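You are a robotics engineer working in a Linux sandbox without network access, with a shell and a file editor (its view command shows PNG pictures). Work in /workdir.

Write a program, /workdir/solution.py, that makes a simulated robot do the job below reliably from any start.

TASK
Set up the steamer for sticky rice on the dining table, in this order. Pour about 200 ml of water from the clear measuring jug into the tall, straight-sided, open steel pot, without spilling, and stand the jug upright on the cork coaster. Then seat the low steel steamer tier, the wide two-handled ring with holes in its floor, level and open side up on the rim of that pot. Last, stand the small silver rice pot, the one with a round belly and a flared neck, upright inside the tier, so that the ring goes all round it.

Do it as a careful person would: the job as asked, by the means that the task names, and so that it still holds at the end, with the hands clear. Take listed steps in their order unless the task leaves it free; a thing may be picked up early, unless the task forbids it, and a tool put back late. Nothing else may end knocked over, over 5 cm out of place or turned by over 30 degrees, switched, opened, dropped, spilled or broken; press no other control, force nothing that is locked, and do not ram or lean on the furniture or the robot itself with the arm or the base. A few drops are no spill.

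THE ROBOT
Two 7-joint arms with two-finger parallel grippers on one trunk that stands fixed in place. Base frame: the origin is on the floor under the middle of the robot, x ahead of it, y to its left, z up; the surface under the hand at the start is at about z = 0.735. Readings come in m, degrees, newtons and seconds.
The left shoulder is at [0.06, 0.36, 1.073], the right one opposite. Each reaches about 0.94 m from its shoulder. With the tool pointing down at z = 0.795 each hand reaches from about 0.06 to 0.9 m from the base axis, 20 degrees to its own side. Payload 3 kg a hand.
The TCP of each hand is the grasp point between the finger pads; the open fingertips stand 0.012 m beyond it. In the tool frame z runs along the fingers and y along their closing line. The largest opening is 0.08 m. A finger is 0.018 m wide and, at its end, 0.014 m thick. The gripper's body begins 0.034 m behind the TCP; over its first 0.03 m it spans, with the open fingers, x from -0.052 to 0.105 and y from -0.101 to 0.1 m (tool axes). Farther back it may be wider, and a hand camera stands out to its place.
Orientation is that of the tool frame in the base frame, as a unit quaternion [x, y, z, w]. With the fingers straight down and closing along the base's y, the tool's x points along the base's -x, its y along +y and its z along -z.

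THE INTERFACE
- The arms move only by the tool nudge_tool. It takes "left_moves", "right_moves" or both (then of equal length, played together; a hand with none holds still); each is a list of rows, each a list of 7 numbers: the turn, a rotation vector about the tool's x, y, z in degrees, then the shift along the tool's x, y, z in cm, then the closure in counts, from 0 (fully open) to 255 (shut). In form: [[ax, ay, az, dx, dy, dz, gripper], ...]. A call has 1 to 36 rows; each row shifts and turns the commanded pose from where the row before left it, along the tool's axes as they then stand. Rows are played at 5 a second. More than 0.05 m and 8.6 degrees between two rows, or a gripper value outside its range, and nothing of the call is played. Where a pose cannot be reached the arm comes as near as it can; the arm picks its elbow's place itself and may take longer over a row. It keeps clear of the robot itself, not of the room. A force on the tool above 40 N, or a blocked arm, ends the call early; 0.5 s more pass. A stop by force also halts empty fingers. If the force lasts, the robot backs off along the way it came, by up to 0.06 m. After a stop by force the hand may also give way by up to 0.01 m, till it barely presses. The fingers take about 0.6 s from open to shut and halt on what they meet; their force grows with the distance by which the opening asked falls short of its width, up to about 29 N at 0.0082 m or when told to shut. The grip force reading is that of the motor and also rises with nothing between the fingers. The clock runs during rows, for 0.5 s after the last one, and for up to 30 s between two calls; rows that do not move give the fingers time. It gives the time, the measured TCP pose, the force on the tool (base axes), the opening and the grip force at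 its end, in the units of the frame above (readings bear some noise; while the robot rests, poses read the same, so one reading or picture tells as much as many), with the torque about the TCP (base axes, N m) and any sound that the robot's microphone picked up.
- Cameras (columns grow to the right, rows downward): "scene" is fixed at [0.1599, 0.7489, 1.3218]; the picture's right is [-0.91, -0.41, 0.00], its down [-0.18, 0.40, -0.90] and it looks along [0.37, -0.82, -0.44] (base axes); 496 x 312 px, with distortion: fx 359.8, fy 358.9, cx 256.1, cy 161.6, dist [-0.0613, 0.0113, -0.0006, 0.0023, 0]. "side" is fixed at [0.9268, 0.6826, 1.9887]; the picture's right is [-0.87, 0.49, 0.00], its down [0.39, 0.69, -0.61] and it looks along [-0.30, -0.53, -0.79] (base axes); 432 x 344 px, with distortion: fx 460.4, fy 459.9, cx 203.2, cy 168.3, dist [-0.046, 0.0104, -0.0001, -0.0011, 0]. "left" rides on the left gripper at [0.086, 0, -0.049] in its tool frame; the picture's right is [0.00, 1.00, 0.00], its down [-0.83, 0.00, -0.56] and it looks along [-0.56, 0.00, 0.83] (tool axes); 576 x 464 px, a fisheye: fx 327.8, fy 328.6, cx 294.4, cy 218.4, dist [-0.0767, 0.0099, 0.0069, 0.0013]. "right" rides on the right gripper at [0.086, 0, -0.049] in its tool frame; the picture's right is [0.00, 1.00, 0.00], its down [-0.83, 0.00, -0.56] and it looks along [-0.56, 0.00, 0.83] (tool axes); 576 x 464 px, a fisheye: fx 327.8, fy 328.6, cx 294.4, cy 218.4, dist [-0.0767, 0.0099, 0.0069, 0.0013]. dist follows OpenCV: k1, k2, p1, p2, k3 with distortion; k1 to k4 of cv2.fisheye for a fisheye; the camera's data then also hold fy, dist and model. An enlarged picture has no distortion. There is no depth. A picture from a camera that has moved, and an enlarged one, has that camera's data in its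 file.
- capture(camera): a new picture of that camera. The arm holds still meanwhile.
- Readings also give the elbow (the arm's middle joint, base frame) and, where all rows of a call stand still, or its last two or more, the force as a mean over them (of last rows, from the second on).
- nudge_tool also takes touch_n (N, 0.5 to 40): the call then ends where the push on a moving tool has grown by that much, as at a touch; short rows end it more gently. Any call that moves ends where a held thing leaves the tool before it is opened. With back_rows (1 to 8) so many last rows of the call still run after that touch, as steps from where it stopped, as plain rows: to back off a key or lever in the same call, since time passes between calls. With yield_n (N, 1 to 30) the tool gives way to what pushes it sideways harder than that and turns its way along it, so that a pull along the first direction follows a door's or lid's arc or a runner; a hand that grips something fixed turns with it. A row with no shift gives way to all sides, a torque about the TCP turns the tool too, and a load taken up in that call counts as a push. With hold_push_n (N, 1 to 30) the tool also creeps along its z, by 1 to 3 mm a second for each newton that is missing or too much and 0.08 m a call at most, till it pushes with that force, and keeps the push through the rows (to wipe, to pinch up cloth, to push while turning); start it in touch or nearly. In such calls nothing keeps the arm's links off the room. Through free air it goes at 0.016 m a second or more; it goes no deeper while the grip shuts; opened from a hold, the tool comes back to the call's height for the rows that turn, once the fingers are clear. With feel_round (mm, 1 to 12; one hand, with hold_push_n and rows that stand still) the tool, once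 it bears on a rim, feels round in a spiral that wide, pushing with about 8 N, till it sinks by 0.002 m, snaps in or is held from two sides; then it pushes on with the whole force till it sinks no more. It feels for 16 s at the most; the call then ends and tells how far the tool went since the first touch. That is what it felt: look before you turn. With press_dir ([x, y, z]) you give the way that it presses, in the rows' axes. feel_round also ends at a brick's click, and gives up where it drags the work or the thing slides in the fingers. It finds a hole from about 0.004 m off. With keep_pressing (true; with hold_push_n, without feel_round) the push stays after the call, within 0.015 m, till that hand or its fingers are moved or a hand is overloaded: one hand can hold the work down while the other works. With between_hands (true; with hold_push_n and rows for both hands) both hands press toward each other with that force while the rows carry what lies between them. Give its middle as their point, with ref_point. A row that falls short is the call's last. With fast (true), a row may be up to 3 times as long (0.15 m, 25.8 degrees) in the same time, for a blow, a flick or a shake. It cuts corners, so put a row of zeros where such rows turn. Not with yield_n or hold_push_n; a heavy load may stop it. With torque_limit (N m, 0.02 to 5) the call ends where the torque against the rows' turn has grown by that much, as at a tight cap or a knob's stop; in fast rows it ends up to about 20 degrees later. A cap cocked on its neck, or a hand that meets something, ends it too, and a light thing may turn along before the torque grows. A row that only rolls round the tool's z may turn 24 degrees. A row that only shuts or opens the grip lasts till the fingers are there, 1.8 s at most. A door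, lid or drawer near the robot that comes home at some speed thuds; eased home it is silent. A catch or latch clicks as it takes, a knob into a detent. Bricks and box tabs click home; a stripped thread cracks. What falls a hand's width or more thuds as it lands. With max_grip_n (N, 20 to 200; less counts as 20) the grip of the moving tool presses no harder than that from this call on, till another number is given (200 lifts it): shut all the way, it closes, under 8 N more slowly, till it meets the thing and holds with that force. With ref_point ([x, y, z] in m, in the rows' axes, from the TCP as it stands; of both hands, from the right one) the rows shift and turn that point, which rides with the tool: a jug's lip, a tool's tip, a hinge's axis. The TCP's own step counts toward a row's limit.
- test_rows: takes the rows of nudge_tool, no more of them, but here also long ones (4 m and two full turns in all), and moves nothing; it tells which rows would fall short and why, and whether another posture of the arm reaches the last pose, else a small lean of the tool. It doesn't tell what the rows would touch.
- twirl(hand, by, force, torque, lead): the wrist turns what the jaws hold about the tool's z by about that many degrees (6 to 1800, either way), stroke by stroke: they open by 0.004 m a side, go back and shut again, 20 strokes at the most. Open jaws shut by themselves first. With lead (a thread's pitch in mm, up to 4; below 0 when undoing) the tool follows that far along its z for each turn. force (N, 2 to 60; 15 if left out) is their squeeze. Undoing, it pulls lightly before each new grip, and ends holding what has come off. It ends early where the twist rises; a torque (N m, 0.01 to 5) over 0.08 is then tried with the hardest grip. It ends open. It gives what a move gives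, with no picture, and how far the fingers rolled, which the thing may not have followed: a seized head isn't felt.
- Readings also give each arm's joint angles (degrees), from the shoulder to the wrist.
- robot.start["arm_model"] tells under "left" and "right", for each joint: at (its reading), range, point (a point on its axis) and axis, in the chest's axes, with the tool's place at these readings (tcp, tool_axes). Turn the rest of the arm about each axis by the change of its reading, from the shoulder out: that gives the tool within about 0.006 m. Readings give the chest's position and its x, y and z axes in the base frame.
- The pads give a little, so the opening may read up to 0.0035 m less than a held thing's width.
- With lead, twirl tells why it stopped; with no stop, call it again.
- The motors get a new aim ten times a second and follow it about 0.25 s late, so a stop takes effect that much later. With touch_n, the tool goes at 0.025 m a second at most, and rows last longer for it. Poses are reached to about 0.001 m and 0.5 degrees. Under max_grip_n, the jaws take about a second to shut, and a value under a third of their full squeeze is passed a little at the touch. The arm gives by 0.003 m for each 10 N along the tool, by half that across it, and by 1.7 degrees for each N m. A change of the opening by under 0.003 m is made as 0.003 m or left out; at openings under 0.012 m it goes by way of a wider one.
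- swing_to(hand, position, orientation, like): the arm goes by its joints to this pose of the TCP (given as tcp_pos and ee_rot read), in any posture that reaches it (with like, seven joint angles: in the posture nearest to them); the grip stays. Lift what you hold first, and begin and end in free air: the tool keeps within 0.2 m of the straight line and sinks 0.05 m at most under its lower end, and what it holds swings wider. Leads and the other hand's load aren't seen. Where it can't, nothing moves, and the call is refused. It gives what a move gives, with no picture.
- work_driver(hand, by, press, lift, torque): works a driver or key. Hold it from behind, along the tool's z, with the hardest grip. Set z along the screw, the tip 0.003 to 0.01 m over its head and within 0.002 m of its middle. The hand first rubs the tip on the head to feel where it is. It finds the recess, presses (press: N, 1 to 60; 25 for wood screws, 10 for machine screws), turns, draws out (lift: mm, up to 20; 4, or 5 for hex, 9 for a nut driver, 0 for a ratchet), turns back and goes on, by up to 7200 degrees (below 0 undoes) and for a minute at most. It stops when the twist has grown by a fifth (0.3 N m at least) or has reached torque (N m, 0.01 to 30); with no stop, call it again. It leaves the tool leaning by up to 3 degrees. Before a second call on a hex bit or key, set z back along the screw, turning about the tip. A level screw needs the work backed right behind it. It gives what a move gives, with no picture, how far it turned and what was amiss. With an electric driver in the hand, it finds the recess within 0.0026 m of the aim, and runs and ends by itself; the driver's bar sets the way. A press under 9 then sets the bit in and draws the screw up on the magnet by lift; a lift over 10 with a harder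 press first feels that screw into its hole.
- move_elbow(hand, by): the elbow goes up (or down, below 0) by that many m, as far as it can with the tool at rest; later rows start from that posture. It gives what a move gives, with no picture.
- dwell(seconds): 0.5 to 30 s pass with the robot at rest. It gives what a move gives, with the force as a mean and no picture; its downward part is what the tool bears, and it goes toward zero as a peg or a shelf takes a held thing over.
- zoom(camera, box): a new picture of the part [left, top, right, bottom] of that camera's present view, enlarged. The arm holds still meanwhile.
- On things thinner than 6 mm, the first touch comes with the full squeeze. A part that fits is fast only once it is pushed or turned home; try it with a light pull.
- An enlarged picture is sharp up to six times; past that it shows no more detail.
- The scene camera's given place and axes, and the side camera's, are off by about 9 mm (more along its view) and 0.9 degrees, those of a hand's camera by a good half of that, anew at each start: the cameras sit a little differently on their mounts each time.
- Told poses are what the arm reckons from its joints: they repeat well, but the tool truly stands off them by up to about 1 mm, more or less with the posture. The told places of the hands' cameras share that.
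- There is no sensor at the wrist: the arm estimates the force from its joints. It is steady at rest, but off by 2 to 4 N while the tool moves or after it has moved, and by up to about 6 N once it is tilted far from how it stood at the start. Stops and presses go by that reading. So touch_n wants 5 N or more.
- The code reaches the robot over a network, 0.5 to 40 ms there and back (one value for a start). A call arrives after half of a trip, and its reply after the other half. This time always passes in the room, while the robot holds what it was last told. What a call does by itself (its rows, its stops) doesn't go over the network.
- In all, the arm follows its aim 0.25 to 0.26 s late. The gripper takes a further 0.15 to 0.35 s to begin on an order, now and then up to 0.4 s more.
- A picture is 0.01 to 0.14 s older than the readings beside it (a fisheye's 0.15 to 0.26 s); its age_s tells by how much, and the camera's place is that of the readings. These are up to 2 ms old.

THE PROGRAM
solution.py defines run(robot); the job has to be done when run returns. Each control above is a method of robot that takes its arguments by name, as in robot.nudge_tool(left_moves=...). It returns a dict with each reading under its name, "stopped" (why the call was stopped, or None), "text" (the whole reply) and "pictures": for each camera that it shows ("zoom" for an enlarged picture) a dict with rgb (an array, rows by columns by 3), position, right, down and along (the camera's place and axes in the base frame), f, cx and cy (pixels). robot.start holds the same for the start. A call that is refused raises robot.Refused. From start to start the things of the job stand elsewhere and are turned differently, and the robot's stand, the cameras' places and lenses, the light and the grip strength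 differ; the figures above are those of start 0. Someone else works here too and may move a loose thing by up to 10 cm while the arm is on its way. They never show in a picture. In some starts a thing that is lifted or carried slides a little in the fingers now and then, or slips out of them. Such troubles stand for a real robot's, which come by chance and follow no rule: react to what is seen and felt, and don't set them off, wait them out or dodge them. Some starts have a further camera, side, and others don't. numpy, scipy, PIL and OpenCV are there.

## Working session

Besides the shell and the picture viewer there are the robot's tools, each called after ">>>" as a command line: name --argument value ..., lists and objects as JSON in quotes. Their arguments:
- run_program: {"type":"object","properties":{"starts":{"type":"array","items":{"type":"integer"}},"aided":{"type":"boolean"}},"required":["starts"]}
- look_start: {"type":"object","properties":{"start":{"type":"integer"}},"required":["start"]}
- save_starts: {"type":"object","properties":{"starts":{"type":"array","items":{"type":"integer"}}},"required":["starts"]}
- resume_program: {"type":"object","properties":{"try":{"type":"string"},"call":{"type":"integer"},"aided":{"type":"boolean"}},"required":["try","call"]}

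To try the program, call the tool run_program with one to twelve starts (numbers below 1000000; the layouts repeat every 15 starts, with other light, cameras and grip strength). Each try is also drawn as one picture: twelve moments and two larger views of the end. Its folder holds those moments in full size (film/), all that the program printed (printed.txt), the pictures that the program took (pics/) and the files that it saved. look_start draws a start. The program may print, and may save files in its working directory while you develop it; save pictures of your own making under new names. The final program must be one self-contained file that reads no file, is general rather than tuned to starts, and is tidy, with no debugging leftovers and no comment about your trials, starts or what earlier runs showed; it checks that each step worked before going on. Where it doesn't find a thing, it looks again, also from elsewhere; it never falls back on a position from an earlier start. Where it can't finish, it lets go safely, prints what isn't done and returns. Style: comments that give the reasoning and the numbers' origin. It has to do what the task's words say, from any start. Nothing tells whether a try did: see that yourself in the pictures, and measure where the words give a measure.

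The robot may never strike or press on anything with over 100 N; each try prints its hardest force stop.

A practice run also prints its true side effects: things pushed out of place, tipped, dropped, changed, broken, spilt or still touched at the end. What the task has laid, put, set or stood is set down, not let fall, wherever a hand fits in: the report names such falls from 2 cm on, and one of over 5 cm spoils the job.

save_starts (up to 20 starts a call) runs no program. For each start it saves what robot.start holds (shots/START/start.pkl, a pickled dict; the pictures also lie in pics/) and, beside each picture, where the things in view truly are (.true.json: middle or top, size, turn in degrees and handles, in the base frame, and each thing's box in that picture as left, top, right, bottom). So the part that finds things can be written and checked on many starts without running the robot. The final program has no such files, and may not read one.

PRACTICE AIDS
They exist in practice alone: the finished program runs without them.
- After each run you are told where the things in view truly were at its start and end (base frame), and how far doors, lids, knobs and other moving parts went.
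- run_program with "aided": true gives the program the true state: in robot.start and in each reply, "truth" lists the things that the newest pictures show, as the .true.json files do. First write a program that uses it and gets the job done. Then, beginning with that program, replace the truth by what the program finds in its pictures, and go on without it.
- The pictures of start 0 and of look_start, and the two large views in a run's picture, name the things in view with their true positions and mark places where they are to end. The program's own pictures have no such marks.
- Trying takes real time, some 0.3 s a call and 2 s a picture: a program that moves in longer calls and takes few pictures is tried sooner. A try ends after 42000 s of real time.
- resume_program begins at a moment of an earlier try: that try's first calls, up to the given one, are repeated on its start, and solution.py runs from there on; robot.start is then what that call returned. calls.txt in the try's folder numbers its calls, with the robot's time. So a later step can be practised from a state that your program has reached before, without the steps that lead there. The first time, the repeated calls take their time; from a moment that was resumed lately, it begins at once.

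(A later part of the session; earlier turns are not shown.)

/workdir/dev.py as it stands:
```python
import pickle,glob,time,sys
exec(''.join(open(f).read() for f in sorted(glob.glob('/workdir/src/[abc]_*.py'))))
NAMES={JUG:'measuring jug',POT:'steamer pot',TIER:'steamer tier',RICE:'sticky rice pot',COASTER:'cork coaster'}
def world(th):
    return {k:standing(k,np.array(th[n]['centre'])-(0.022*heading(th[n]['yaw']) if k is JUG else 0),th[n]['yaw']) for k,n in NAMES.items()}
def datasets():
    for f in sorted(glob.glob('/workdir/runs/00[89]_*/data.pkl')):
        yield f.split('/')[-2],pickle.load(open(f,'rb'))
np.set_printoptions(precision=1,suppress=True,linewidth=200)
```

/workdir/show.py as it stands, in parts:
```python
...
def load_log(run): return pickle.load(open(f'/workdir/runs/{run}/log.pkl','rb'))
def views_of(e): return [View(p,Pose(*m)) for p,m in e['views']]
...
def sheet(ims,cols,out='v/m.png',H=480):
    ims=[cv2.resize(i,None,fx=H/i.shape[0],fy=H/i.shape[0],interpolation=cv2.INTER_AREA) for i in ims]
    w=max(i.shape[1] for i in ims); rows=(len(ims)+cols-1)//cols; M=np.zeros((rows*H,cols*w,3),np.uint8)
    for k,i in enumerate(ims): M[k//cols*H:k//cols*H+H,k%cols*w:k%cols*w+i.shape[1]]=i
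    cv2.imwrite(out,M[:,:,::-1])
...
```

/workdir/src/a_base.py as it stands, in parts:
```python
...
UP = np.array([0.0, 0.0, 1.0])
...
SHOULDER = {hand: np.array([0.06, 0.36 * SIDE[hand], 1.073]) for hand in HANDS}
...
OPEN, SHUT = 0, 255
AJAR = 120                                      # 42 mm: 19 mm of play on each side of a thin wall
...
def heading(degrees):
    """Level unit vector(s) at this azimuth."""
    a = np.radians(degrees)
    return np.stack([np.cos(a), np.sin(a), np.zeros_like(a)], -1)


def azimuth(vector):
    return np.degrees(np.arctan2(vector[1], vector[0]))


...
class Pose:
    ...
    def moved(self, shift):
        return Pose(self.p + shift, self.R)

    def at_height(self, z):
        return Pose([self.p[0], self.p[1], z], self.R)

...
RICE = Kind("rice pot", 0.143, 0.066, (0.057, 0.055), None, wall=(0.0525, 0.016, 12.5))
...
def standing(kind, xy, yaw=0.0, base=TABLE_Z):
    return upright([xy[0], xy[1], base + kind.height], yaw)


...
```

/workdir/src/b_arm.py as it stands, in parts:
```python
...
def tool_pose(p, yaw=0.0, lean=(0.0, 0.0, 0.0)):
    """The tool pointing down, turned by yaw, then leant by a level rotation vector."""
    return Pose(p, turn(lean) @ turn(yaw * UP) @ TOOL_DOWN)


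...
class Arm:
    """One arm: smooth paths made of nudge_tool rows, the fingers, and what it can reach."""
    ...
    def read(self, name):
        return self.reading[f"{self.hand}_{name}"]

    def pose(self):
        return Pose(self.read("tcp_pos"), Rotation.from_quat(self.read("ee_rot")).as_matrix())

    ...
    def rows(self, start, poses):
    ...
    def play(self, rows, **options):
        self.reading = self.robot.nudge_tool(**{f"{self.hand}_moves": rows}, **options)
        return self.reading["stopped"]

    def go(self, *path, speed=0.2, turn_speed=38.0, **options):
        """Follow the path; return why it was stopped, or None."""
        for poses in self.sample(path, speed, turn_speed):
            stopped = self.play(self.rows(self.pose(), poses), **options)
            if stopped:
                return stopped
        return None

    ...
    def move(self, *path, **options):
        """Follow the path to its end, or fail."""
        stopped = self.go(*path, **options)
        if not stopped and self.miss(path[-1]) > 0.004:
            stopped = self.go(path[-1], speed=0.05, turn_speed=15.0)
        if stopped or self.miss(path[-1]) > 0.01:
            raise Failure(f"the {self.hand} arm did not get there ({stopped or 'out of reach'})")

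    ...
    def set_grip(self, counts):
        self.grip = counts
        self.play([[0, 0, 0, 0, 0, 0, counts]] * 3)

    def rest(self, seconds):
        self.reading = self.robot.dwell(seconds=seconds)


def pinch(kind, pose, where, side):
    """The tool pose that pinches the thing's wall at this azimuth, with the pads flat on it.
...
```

```bash
cd /workdir && cat > ex8.py <<'EOF'

import time
def run(robot):
    a=Arm(robot,'left'); a.grip=SHUT
    def show(tag,r): print(tag,*[r.get(k) for k in ('t','left_tcp_pos','left_opening','left_gripper_force','left_wrist_force','left_ft_torque','stopped')],[(t['centre'],t.get('tilt')) for t in r.get('truth') or [] if 'rice' in t['name']])
    show('start',robot.start)
    show('cap',robot.capture(camera='right'))
    a.go(a.pose().moved(0.28*UP),speed=0.08); show('lift',a.reading); print(a.reading['text'][:900])
    for k in range(14):
        show(k,robot.capture(camera='scene')); time.sleep(0.12)
EOF
cat src/a_base.py src/b_arm.py ex8.py > solution.py
```

```text
(no output)
```

>>> resume_program --try "014_start33" --call 133 --aided true

```text
start 33: the program ran to its end; ended at 206 s after 16 calls; force stops 0; side effects: rice pot tipped; rice pot was dropped, not set down; picture: runs/016_start33/film.png
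truly, at the start (base frame, m): measuring jug middle [0.454, -0.035, 0.79], turned -15.0 degrees; steamer pot middle [0.74, 0.08, 0.83], turned 90.0 degrees; cork coaster middle [0.46, 0.09, 0.738], turned 90.0 degrees; steamer tier middle [0.56, -0.27, 0.774], turned 90.0 degrees; sticky rice pot middle [0.479, 0.227, 0.806], turned 100.0 degrees
truly, at the end (base frame, m): measuring jug middle [0.461, 0.071, 0.796], turned -91.0 degrees; steamer pot middle [0.74, 0.08, 0.83], turned 90.0 degrees; cork coaster middle [0.46, 0.09, 0.738], turned 90.0 degrees; steamer tier middle [0.738, 0.08, 0.964], turned 86.0 degrees; sticky rice pot middle [-0.512, 0.472, 0.083], turned 161.0 degrees
start 202.6 [0.427, 0.2355, 0.8814] 0.0058 22.2 [-0.7, 0.2, -3.1] [-0.11, -0.08, -0.09] None [([0.474, 0.227, 0.825], 2)]
cap None None None None None None None [([0.474, 0.227, 0.825], 2)]
lift 204.2 [0.4271, 0.2361, 0.9506] 0.0 15.4 [-1.4, 1.2, -0.8] [-0.09, -0.27, -0.03] stopped in row 6 (left hand): the held thing left the tool; the commanded pose is now the measured one [([0.39, 0.25, 0.808], 4)]
t: 204.2
left_tcp_pos: [0.4271, 0.2361, 0.9506]
left_ee_rot: [0.761, 0.639, 0.072, 0.084]
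left_wrist_force: [-1.4, 1.2, -0.8]
left_ft_torque: [-0.09, -0.27, -0.03]
left_opening: 0.0
left_gripper_force: 15.4
left_joint angles: [19.0, -20.5, -0.4, 164.9, -5.6, 23.2, -76.5]
left_elbow: [0.028, 0.3722, 1.3981]
right_tcp_pos: [0.4574, -0.208, 1.2484]
right_ee_rot: [-0.537, 0.806, 0.138, 0.207]
right_wrist_force: [1.0, -0.4, 1.1]
right_ft_torque: [-0.01, 0.13, 0.06]
right_opening: 0.0421
right_gripper_force: 0.1
right_joint angles: [31.3, -36.3, -14.5, 133.2, 14.5, 63.6, -53.6]
right_elbow: [-0.034, -0.4419, 1.3749]
left joints allow a turn about the tool's z of: [170.0, -240.0]
chest position: [-0.0001, -0.0001, 1.0728]
chest axes: [[1.0, -0.0001, 0.0002], [0.0001, 1.0, 0.0], [-0.0002, 0.0, 1.0]]
stopped in row 6 (left hand): the held thing left the tool; the commanded pose is now the measure
0 None None None None None None None [([0.382, 0.249, 0.805], 8)]
1 None None None None None None None [([0.314, 0.261, 0.743], 62)]
2 None None None None None None None [([0.252, 0.275, 0.496], 120)]
3 None None None None None None None [([0.195, 0.283, 0.077], 179)]
4 None None None None None None None [([-0.003, 0.216, 0.142], 42)]
5 None None None None None None None [([-0.201, 0.239, 0.087], 117)]
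6 None None None None None None None [([-0.275, 0.277, 0.145], 124)]
7 None None None None None None None [([-0.371, 0.337, 0.078], 74)]
8 None None None None None None None [([-0.482, 0.398, 0.091], 22)]
9 None None None None None None None [([-0.547, 0.453, 0.078], 75)]
10 None None None None None None None [([-0.61, 0.479, 0.091], 111)]
11 None None None None None None None [([-0.607, 0.482, 0.064], 94)]
12 None None None None None None None [([-0.555, 0.478, 0.08], 51)]
13 None None None None None None None [([-0.515, 0.473, 0.083], 25)]
```

```bash
cd /workdir && cat > ex8.py <<'EOF'

import time
def run(robot):
    a=Arm(robot,'left'); a.grip=SHUT
    def show(tag,r): print(tag,*[r.get(k) for k in ('t','left_tcp_pos','left_opening','left_gripper_force','left_wrist_force','left_ft_torque','stopped') if k in r],[(t['centre'],t.get('tilt')) for t in r.get('truth') or [] if 'rice' in t['name']])
    show('start',robot.start)
    for k in range(12):
        s=a.play(a.rows(a.pose(),[a.pose().moved(0.007*UP)])); show('lift',a.reading)
        for j in range(2):
            show(' ',robot.capture(camera='scene')); time.sleep(0.05)
        if s or a.read('opening')<0.002: break
    for k in range(10):
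        show(k,robot.capture(camera='scene')); time.sleep(0.04)
EOF
cat src/a_base.py src/b_arm.py ex8.py > solution.py
```

```text
(no output)
```

>>> resume_program --try "014_start33" --call 133 --aided true

```text
start 33: the program ran to its end; ended at 214 s after 46 calls; force stops 0; side effects: rice pot is still touched; picture: runs/017_start33/film.png
truly, at the start (base frame, m): measuring jug middle [0.454, -0.035, 0.79], turned -15.0 degrees; steamer pot middle [0.74, 0.08, 0.83], turned 90.0 degrees; cork coaster middle [0.46, 0.09, 0.738], turned 90.0 degrees; steamer tier middle [0.56, -0.27, 0.774], turned 90.0 degrees; sticky rice pot middle [0.479, 0.227, 0.806], turned 100.0 degrees
truly, at the end (base frame, m): measuring jug middle [0.461, 0.071, 0.796], turned -91.0 degrees; steamer pot middle [0.74, 0.08, 0.83], turned 90.0 degrees; cork coaster middle [0.46, 0.09, 0.738], turned 90.0 degrees; steamer tier middle [0.738, 0.08, 0.964], turned 86.0 degrees; sticky rice pot middle [0.476, 0.227, 0.895], turned 100.0 degrees
74, 0.227, 0.831], 2)]
lift 204.1 [0.4268, 0.2355, 0.8954] 0.0058 22.1 [-2.0, -0.3, -1.7] [0.01, -0.2, -0.01] None [([0.474, 0.227, 0.838], 2)]
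  None [([0.474, 0.227, 0.838], 2)]
  None [([0.474, 0.227, 0.839], 2)]
lift 205.0 [0.4268, 0.2357, 0.9022] 0.0151 1.8 [-0.1, -1.6, -3.7] [0.12, -0.06, -0.03] None [([0.445, 0.233, 0.823], 28)]
  None [([0.444, 0.233, 0.823], 28)]
  None [([0.467, 0.229, 0.829], 9)]
lift 205.9 [0.4269, 0.2356, 0.9091] 0.0056 22.1 [0.0, 1.0, -1.8] [0.08, -0.06, -0.12] None [([0.477, 0.227, 0.84], 2)]
  None [([0.477, 0.227, 0.84], 2)]
  None [([0.476, 0.227, 0.84], 2)]
lift 206.7 [0.4269, 0.2356, 0.9162] 0.0056 21.9 [-0.4, -1.0, -2.1] [0.23, -0.24, 0.04] None [([0.477, 0.227, 0.847], 2)]
  None [([0.477, 0.227, 0.847], 2)]
  None [([0.476, 0.227, 0.847], 2)]
lift 207.6 [0.4266, 0.2358, 0.9231] 0.0056 22.1 [-1.5, -0.5, -1.8] [0.0, -0.06, 0.12] None [([0.476, 0.227, 0.854], 2)]
  None [([0.476, 0.227, 0.854], 2)]
  None [([0.476, 0.227, 0.854], 2)]
lift 208.5 [0.4267, 0.2357, 0.9301] 0.0056 22.4 [-0.8, 0.0, -2.2] [0.11, -0.09, -0.18] None [([0.476, 0.227, 0.86], 2)]
  None [([0.476, 0.227, 0.86], 2)]
  None [([0.476, 0.227, 0.861], 2)]
lift 209.3 [0.4265, 0.2358, 0.9377] 0.0056 21.9 [-0.3, -0.1, -2.3] [0.02, 0.02, -0.11] None [([0.476, 0.227, 0.868], 2)]
  None [([0.476, 0.227, 0.868], 2)]
  None [([0.476, 0.227, 0.868], 2)]
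lift 210.2 [0.4268, 0.2359, 0.9437] 0.0056 21.9 [-0.2, -0.4, -2.1] [0.03, -0.14, 0.01] None [([0.476, 0.227, 0.874], 2)]
  None [([0.476, 0.227, 0.874], 2)]
  None [([0.476, 0.227, 0.875], 2)]
lift 211.1 [0.4269, 0.2359, 0.951] 0.0056 22.0 [-0.8, 0.2, -2.8] [0.08, -0.14, 0.0] None [([0.477, 0.227, 0.882], 2)]
  None [([0.477, 0.227, 0.882], 2)]
  None [([0.477, 0.227, 0.882], 2)]
lift 211.9 [0.4269, 0.2362, 0.9585] 0.0056 22.0 [-0.4, 0.0, -2.2] [-0.13, -0.08, -0.03] None [([0.477, 0.227, 0.889], 2)]
  None [([0.477, 0.227, 0.889], 2)]
  None [([0.476, 0.227, 0.889], 2)]
lift 212.8 [0.4266, 0.2362, 0.9645] 0.0056 22.3 [-1.2, -0.5, -2.3] [-0.06, -0.18, 0.01] None [([0.476, 0.227, 0.895], 2)]
  None [([0.476, 0.227, 0.895], 2)]
  None [([0.476, 0.227, 0.895], 2)]
0 None [([0.476, 0.227, 0.895], 2)]
1 None [([0.476, 0.227, 0.895], 2)]
2 None [([0.476, 0.227, 0.895], 2)]
3 None [([0.476, 0.227, 0.895], 2)]
4 None [([0.476, 0.227, 0.895], 2)]
5 None [([0.476, 0.227, 0.895], 2)]
6 None [([0.476, 0.227, 0.895], 2)]
7 None [([0.476, 0.227, 0.895], 2)]
8 None [([0.476, 0.227, 0.895], 2)]
9 None [([0.476, 0.227, 0.895], 2)]
```

```bash
cd /workdir && python - <<'EOF'
from show import *
L=load_log('014_start33')
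ims=[]
for i in (37,38,39):
    for v in views_of(L[i]): ims.append(v.rgb.astype(np.uint8))
print([i.shape for i in ims])
sheet(ims,3,H=520)
EOF
```

```text
[(464, 576, 3), (576, 576, 3), (464, 576, 3), (576, 576, 3), (464, 576, 3), (576, 576, 3)]
```

View /workdir/v/m.png

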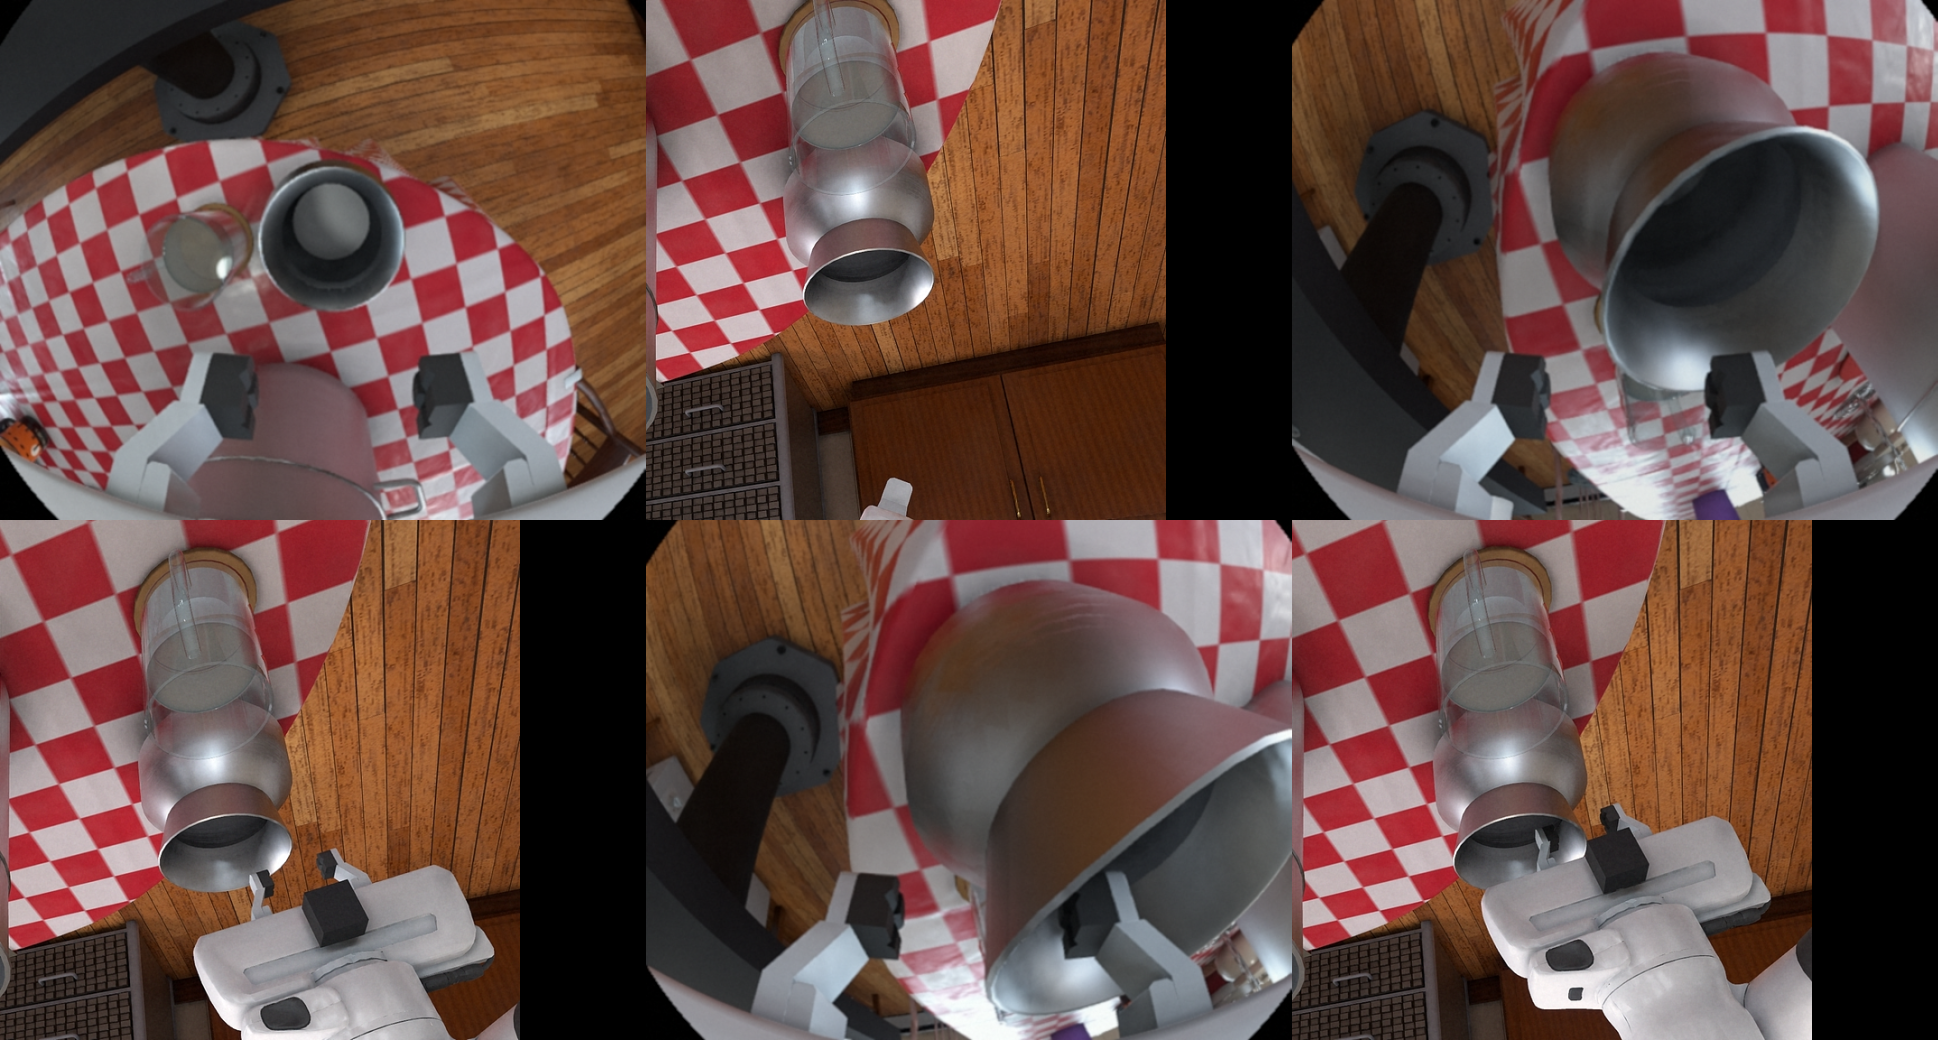

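```bash
cd /workdir && for d in runs/014_start* runs/011_start{1,5,9}; do echo -n "$(basename $d): "; grep -h "  held" $d/log.txt | sed -E 's/.*held (jug|tier|rice).*axis \[ *([-0-9.]+) +([-0-9.]+) *\] r ([0-9.]+) depth ([-0-9.]+).*open ([0-9.]+).*/\1 \5\/\6/' | awk '{if($1!=p) printf " | %s", $1; printf " %s", $2; p=$1}' | sed 's/0\.00//g'; echo; done; grep -n "tier" runs/014_start32/log.txt | cut -c1-200 | tail -22
```

```text
014_start30:  | jug 12.4/53 12.3/53 12.1/53 13.2/53 | tier 20.3/29 20.0/29 19.8/29 | rice 12.9/29 15.0/29 16.4/29
014_start31:  | jug 12.6/53 13.3/53 12.8/53 13.3/53 | tier 19.2/28 19.1/28 18.8/28 | rice 17.4/56 18.2/56 18.4/56
014_start32:  | jug 11.6/56 11.8/56 7.4/5 6.8/43 | tier 18.4/3 15.7/3 16.0/3 | rice 14.8/3 14.7/3 14.3/3
014_start33:  | jug 9.5/4 9.5/4 9.4/31 9.2/31 | tier 20.6/52 19.6/52 19.6/52
014_start34:  | jug 13.1/55 12.8/55 12.1/45 9.5/45 | tier 20.0/3 18.3/3 18.6/3 | rice 4.7/25 -3.2/25 -2.2/25
014_start35:  | jug 14.3/58 13.8/58 12.4/58 12.6/58 | tier 20.6/36 18.1/36 18.1/36 | rice 13.7/42 16.6/42 17.5/42
014_start36:  | jug 10.2/58 10.2/58 10.2/58 10.3/58 | tier 25.5/29 22.7/29 22.5/29
014_start37:  | jug 13.2/5 13.3/5 12.4/5 11.0/5 | tier 20.9/3 20.1/3 20.7/3 | rice 16.4/3 17.1/3 17.6/3
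014_start38:  | jug 13.4/53 13.4/53 13.3/47 10.2/47 | tier 18.3/28 20.0/28 19.9/28 | rice 18.0/56 17.8/56 18.5/56
014_start39:  | jug 14.5/57 14.6/57 13.3/57 14.9/57 | tier 19.6/29 19.7/29 19.7/29 | rice 9.4/29 15.8/29 16.9/29
014_start40:  | jug 12.7/51 12.9/51 12.7/51 15.5/51 | tier 22.4/29 18.7/29 19.0/29 | rice 14.9/51 15.8/51 16.4/51
014_start41:  | jug 12.6/53 12.4/53 12.2/53 11.9/53 | tier 20.6/3 17.8/3 19.6/3 | rice 15.4/3 14.6/3 15.2/3
011_start1:  | jug 12.8/55 11.9/55 11.6/55 11.8/51 | tier 19.5/27 19.8/27 19.8/27 | rice 17.2/55 17.9/55 17.9/55
011_start5:  | jug 12.1/5 12.0/5 13.1/5 11.5/5 | tier 20.5/28 18.1/28 18.8/28 | rice 17.2/36 17.5/36 18.0/36
011_start9:  | jug 12.5/57 12.3/57 12.3/57 12.5/57 14.3/57 14.4/55 13.2/55 11.7/55 | tier 21.2/42 22.4/42 21.8/42 | rice 17.5/46 17.3/46 17.3/46
31:[142 #82 r323]   stand tier L22 0.4276 -0.2004 0.813 d2.2 a0.63 [0.54, 0.7] err [ 0.6 -1.4 -0. ] yaw -1 tilt 0/0.0
32:[142 #83 r324]   handles tier 72 err [ 0.6 -1.4 -0. ] yaw -1 tilt 0/0.0
33:[148 #88 r333]   stand tier L24 0.4262 -0.1985 0.813 d2.3 a0.46 [0.58, 0.42] err [-0.8  0.5 -0. ] yaw -1 tilt 0/0.0
34:[152 #92 r341]   stand tier L25 0.4279 -0.2009 0.813 d2.8 a0.45 [0.06, 0.59] err [ 0.9 -1.9 -0. ] yaw -1 tilt 0/0.0
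39:[167 #101 r364] take tier right 
40:[171 #105 r371]   stand tier L26 0.4236 -0.1929 0.813 d9.0 a0.65 [0.59, 0.71] err [ 0.6 -0.9 -0. ] yaw -3 tilt 0/0.0
41:[171 #106 r373]   handles tier 74 err [ 0.6 -0.9 -0. ] yaw -1 tilt 0/0.0
42:[176 #111 r381]   stand tier L28 0.4223 -0.1913 0.813 d2.0 a0.46 [0.58, 0.42] err [-0.7  0.7 -0. ] yaw -1 tilt 0/0.0
43:[180 #115 r389]   stand tier L29 0.4243 -0.1934 0.813 d2.9 a0.46 [0.07, 0.6] err [ 1.3 -1.4 -0. ] yaw -1 tilt 0/0.0
48:[196 #124 r413] take tier right 
49:[201 #128 r421]   stand tier L30 0.4219 -0.1902 0.813 d4.0 a0.62 [0.57, 0.67] err [-0.1 -1.2 -0. ] yaw -1 tilt 0/0.0
50:[201 #129 r422]   handles tier 74 err [-0.1 -1.2 -0. ] yaw -1 tilt 0/0.0
51:[206 #134 r431]   stand tier L32 0.4208 -0.1890 0.813 d1.6 a0.47 [0.59, 0.42] err [-1.2  0.  -0. ] yaw -1 tilt 0/0.0
52:[210 #138 r438]   stand tier L33 0.4225 -0.1908 0.813 d2.5 a0.45 [0.06, 0.59] err [ 0.5 -1.8 -0. ] yaw -1 tilt 0/0.0
53:[220 #144 r459]   held tier L34 a0.43 [0.12, 0.55] axis [-0.1  1.4] r 113.6 depth 18.4 x 0.6 open 0.003 err [ 2.  -3.7 -0.3] yaw -2 tilt 1/0.7
55:[227 #148 r476]   held tier L35 a0.46 [0.14, 0.57] axis [0.  1.2] r 113.5 depth 15.7 x 2.1 open 0.003 err [ 4.6 -1.2 -2.5] yaw -2 tilt 0/0.6
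57:[231 #152 r486]   held tier L37 a0.46 [0.15, 0.58] axis [0.  1.2] r 113.0 depth 16.0 x 2.0 open 0.003 err [ 4.2 -1.5 -2.8] yaw -2 tilt 1/0.0
61:[239 #156 r503] is_seated tier right 
62:[244 #160 r513]   stand tier L39 0.7141 0.2010 1.003 d3.4 a0.68 [0.66, 0.7] err [0.1 0.  0. ] yaw -2 tilt 0/0.0
63:[244 #161 r514]   handles tier 134 err [0.1 0.  0. ] yaw -1 tilt 0/0.0
71:[278 #187 r584]   stand tier L46 0.7128 0.2018 1.003 d1.6 a0.63 [0.63] err [-1.2  0.8  0. ] yaw -1 tilt 0/0.0
73:[283 #191 r595]   stand tier L48 0.7126 0.2019 1.003 d0.2 a0.61 [0.61] err [-1.4  0.9  0. ] yaw -1 tilt 0/0.0
```

```bash
cd /workdir && for s in 32 33 34 38; do echo == $s; egrep "held jug|held rice|release|stand jug L(19|2)" runs/014_start$s/log.txt | cut -c1-200; done; grep -n "stand\|take" runs/014_start34/log.txt | tail -22 | cut -c1-170
```

```text
== 32
[96 #51 r214]   held jug L12 a0.49 [0.57, 0.43] axis [0.1 2. ] r 40.4 depth 11.6 x 2.5 open 0.0056 err [-1.4  1.9  1.2] yaw -4 tilt 0/0.1
[100 #55 r226]   held jug L13 a0.49 [0.61, 0.41] axis [0.1 1.9] r 40.2 depth 11.8 x 2.4 open 0.0056 err [-1.9  1.9  0.4] yaw -2 tilt 0/0.1
[112 #62 r258]   held jug L15 a0.52 [0.53, 0.52] axis [-1.3  1.1] r 41.5 depth 7.4 x 2.9 open 0.005 err [ 0.8 -1.5 -0.3] yaw +4 tilt 1/1.8
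[118 #66 r275]   held jug L17 a0.42 [0.48, 0.38] axis [-0.6  1.4] r 42.2 depth 6.8 x 1.4 open 0.0043 err [ 1.8 -1.8 -0.2] yaw +10 tilt 1/0.7
[122 #68 r286] release left z 0.8510
[132 #74 r303]   stand jug L19 0.4609 0.1909 0.851 d1.9 a0.51 [0.63, 0.43] err [ 3.1 -1.9  0. ] yaw +10 tilt 0/0.0
[157 #95 r350] release right z 0.8899
[186 #118 r399] release right z 0.8712
[235 #154 r497] release right z 1.0000
[273 #183 r571]   held rice pot L44 a0.43 [0.59, 0.33] axis [ -1.6 -13.6] r 52.6 depth 14.8 x -3.2 open 0.003 err [ 4.7 -3.7 -1.1] yaw +0 tilt 1/2.1
[278 #187 r584]   held rice pot L45 a0.37 [0.7, 0.16] axis [ -1.2 -13.8] r 52.6 depth 14.7 x -3.3 open 0.003 err [ 5.2 -3.6 -1.3] yaw +0 tilt 2/0.3
[283 #191 r595]   held rice pot L47 a0.34 [0.69, 0.11] axis [ -1.3 -13.5] r 52.7 depth 14.3 x -3.1 open 0.003 err [ 5.1 -3.5 -0.9] yaw +0 tilt 2/0.2
[287 #193 r604] release left z 1.0723
== 33
[94 #51 r239]   held jug L12 a0.51 [0.53, 0.5] axis [-0.5  1. ] r 41.4 depth 9.5 x 3.9 open 0.004 err [ 1.2  1.4 -1.2] yaw +3 tilt 1/1.2
[98 #55 r251]   held jug L13 a0.53 [0.52, 0.53] axis [-0.8  0.9] r 41.9 depth 9.5 x 3.8 open 0.004 err [ 0.9  0.8 -1.1] yaw +3 tilt 1/1.3
[106 #62 r272]   held jug L15 a0.51 [0.42, 0.6] axis [-0.5  2.6] r 41.9 depth 9.4 x 4.4 open 0.0031 err [ 2.2 -0.9 -1.7] yaw +5 tilt 2/1.7
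[112 #66 r290]   held jug L17 a0.42 [0.45, 0.4] axis [-1.   1.5] r 41.3 depth 9.2 x 1.4 open 0.0031 err [ 0.4 -3.4 -0.8] yaw +9 tilt 0/1.1
[118 #68 r302] release left z 0.8506
[128 #74 r318]   stand jug L20 0.4581 0.0915 0.851 d2.5 a0.45 [0.44, 0.45] err [-0.  -1.3 -0. ] yaw +8 tilt 0/0.0
[171 #108 r405] release right z 1.0023
[204 #134 r463] release left z 0.9667
[231 #152 r567] release left 
[258 #170 r663] release left 
[285 #188 r752] release left 
[312 #206 r843] release left 
== 34
[98 #51 r194]   held jug L13 a0.49 [0.46, 0.51] axis [0.2 2.6] r 40.5 depth 13.1 x 0.7 open 0.0055 err [0.3 1.8 2.1] yaw +1 tilt 1/0.5
[102 #55 r206]   held jug L14 a0.49 [0.49, 0.49] axis [-0.   2.6] r 40.6 depth 12.8 x 1.0 open 0.0055 err [0.2 1.8 1.7] yaw +2 tilt 1/0.7
[113 #62 r235]   held jug L16 a0.51 [0.48, 0.53] axis [-2.9  2.1] r 40.0 depth 12.1 x 3.8 open 0.0045 err [-1.1 -1.4  1.3] yaw +4 tilt 1/2.9
[119 #66 r252]   held jug L18 a0.46 [0.56, 0.41] axis [-0.4  2. ] r 40.9 depth 9.5 x 3.7 open 0.0045 err [-1.6 -3.6  0.4] yaw +3 tilt 2/2.2
[124 #68 r264] release left z 0.8508
[133 #74 r281]   stand jug L21 0.4611 0.0890 0.851 d2.1 a0.48 [0.51, 0.45] err [ 0.8 -1.9 -0. ] yaw +3 tilt 0/0.0
[151 #88 r315] release right 
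[199 #124 r450] release right z 1.0022
[237 #153 r522]   held rice pot L44 a0.38 [0.27, 0.44] axis [ -8.6 -10.1] r 54.1 depth 4.7 x -10.3 open 0.0025 err [  2.9 -17.5   6.8] yaw +0 tilt 1/9.5
[242 #157 r536]   held rice pot L45 a0.43 [0.55, 0.35] axis [  0.6 -15.2] r 52.7 depth -3.2 x -7.8 open 0.0025 err [-2.2 -0.1 -0.1] yaw +0 tilt 9/10.3
[246 #161 r547]   held rice pot L47 a0.45 [0.51, 0.41] axis [ -0.3 -15.9] r 51.9 depth -2.2 x -7.5 open 0.0025 err [-3.8 -0.3  0.8] yaw +0 tilt 1/1.0
[250 #163 r556] release left z 1.0743
== 38
[96 #51 r218]   held jug L12 a0.47 [0.46, 0.47] axis [-0.6  0.8] r 41.1 depth 13.4 x 1.6 open 0.0053 err [-1.9  1.9  2.5] yaw +4 tilt 0/1.2
[100 #55 r230]   held jug L13 a0.47 [0.46, 0.47] axis [-0.7  0.8] r 41.2 depth 13.4 x 1.4 open 0.0053 err [-2.1  1.8  2.5] yaw +4 tilt 0/1.3
[110 #62 r257]   held jug L15 a0.37 [0.45, 0.3] axis [-1.8  1.8] r 40.6 depth 13.3 x 1.7 open 0.0047 err [-0.1  2.5  1.3] yaw +8 tilt 2/1.9
[116 #66 r273]   held jug L17 a0.28 [0.42, 0.2] axis [0.  1.8] r 41.0 depth 10.2 x -1.9 open 0.0047 err [-1.6  4.7 -0.1] yaw +12 tilt 1/1.6
[121 #68 r285] release left z 0.8504
[133 #74 r304]   stand jug L20 0.4836 0.1764 0.851 d2.3 a0.51 [0.57, 0.47] err [1.6 6.4 0. ] yaw +12 tilt 0/0.0
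[176 #108 r399] release right z 1.0032
[214 #137 r468]   held rice pot L38 a0.43 [0.54, 0.38] axis [ -0.2 -15.2] r 50.0 depth 18.0 x 1.0 open 0.0056 err [0.7 0.3 2.1] yaw +0 tilt 1/2.0
[220 #141 r483]   held rice pot L39 a0.49 [0.71, 0.38] axis [ -0.6 -15.1] r 48.3 depth 17.8 x 1.1 open 0.0056 err [-1.5 -0.5  1.3] yaw +0 tilt 1/0.7
[224 #145 r496]   held rice pot L41 a0.45 [0.79, 0.28] axis [ -1.2 -15.4] r 47.8 depth 18.5 x 1.4 open 0.0056 err [-2.4 -0.9  1.4] yaw +0 tilt 1/0.8
[228 #147 r506] release left z 1.0759
31:[133 #75 r282]   stand coaster L23 0.4588 0.0903 0.741 d2.2 a0.26 [0.19, 0.33] err [-1.2  0.3  0. ] yaw +0 tilt 0/0.0
32:[133 #75 r283]   stand coaster L24 0.3566 0.1531 0.741 d9.5 a0.06 [0.12, 0.0] err [-103.4   63.1    0. ] yaw +0 tilt 0/0.0
33:[139 #78 r291] take tier right 
34:[144 #82 r300]   stand tier L25 0.5738 -0.2393 0.813 d4.1 a0.50 [0.36, 0.63] err [ 1.8 -4.3 -0. ] yaw +0 tilt 0/0.0
36:[151 #88 r315]   stand tier L27 0.5677 -0.2320 0.813 d9.5 a0.06 [0.01, 0.08] err [ 11.7 -89.   -0. ] yaw +2 tilt 0/0.0
37:[151 #88 r315]   stand tier L28 0.5573 -0.1477 0.813 d1.8 a0.48 [0.23, 0.57] err [ 1.3 -4.7 -0. ] yaw +4 tilt 0/0.0
38:[151 #88 r315] FAIL in take the tier has been moved
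41:[162 #94 r348] take tier right 
42:[166 #98 r362]   stand tier L29 0.5569 -0.1461 0.813 d1.7 a0.53 [0.43, 0.61] err [ 0.9 -3.1 -0. ] yaw +2 tilt 0/0.0
44:[173 #104 r384]   stand tier L31 0.5571 -0.1466 0.813 d0.5 a0.51 [0.32, 0.58] err [ 1.1 -3.6 -0. ] yaw +0 tilt 0/0.0
45:[177 #108 r396]   stand tier L32 0.5572 -0.1470 0.813 d0.4 a0.35 [0.11, 0.44] err [ 1.2 -4.  -0. ] yaw +0 tilt 0/0.0
49:[191 #118 r432]   stand pot L35 0.7408 0.0777 0.925 d1.9 a0.30 [0.3] err [ 0.8 -2.3  0. ] yaw +2 tilt 0/0.0
51:[194 #122 r440]   stand pot L37 0.7410 0.0778 0.925 d0.2 a0.27 [0.27] err [ 1.  -2.2  0. ] yaw +2 tilt 0/0.0
52:[194 #122 r440]   stand pot L38 0.7409 0.0778 0.925 d3.6 a0.27 [0.27] err [ 0.9 -2.2  0. ] yaw -90 tilt 0/0.0
57:[208 #130 r465]   stand tier L39 0.7366 0.0803 1.003 d4.6 a0.62 [0.67, 0.57] err [-1.4 -0.7  0. ] yaw +0 tilt 0/0.0
59:[212 #134 r472] take rice pot left 
60:[217 #138 r480]   stand rice pot L41 0.5387 0.2089 0.878 d0.5 a0.57 [0.44, 0.69] err [-1.3 -1.1  0.5] yaw +0 tilt 0/0.0
61:[223 #143 r490]   stand rice pot L42 0.5387 0.2079 0.878 d1.0 a0.46 [0.36, 0.57] err [-1.3 -2.1  0.5] yaw +0 tilt 0/0.0
62:[228 #147 r498]   stand rice pot L43 0.5384 0.2087 0.878 d0.8 a0.42 [0.49, 0.39] err [-1.6 -1.3  0.5] yaw +0 tilt 0/0.0
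66:[242 #157 r536]   stand tier L46 0.7366 0.0797 1.003 d0.6 a0.67 [0.67] err [-1.4 -1.3  0. ] yaw -1 tilt 0/0.0
68:[246 #161 r547]   stand tier L48 0.7366 0.0795 1.003 d0.2 a0.65 [0.65] err [-1.4 -1.5  0. ] yaw -1 tilt 0/0.0
73:[259 #169 r571]   stand rice pot L49 0.7406 0.0788 1.072 d4.4 a0.56 [0.54, 0.58] err [-1.4 -1.2 -0.5] yaw +0 tilt 0/0.0
```

```bash
cd /workdir && cat > ex9.py <<'EOF'

def run(robot):
    a=Arm(robot,'left'); a.grip=AJAR
    def truth():
        for cam in ('scene','right','left'):
            r=robot.capture(camera=cam)
            for t in r.get('truth') or []:
                if 'rice' in t['name']: return t
    def show(tag):
        r=a.reading; t=truth(); print(tag,'t',r['t'],'z',r['left_tcp_pos'][2],'open',r['left_opening'],'gf',r['left_gripper_force'],'Fz',r['left_wrist_force'][2],(r['stopped'] or '')[:60],t and (t['centre'],t.get('tilt'))); return t
    t=truth()
    for k in range(N):
        if not t or t.get('tilt',0)>10 or t['centre'][2]<0.8: break
        P=standing(RICE,t['centre']); where=azimuth(SHOULDER['left']-P.p)+WHERE
        if GRIP=='inside':
            tool=tool_pose(P.p-DEPTH*UP,where+90+YAW,LEAN*np.cross(UP,heading(where))); hold=OPEN; a.grip=170
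        else:
            RICE.wall=(RAD,DEPTH,LEAN); tool=pinch(RICE,P,where,1); hold=SHUT; a.grip=AJAR
        free=a.grip
        a.move(tool.at_height(1.0)); a.move(tool.moved(0.04*UP)); a.go(tool,speed=0.025,touch_n=12)
        a.set_grip(hold); 
        if k==0: show('grip')
        tool=a.pose(); z0=tool.p[2]
        s=a.go(tool.moved(0.02*UP),speed=0.03) or a.go(tool.moved(0.28*UP),speed=0.08)
        t=show('lifted')
        if not s and t and t['centre'][2]>0.9:
            a.go(tool.moved([0.12,0,0.28]),tool.moved(0.28*UP),speed=0.1); a.rest(2); t=show('carried')
            a.go(tool.moved(0.035*UP),speed=0.1); a.go(tool.moved(-0.005*UP),speed=0.02,touch_n=8)
        a.set_grip(free); a.move(a.pose().moved(0.06*UP),speed=0.06); t=show('  end')
EOF
(cat src/a_base.py src/b_arm.py; echo 'GRIP="pinch"; N=3; WHERE=0; RAD=0.0525; DEPTH=0.016; LEAN=12.5; YAW=0'; cat ex9.py) > solution.py
```

```text
(no output)
```

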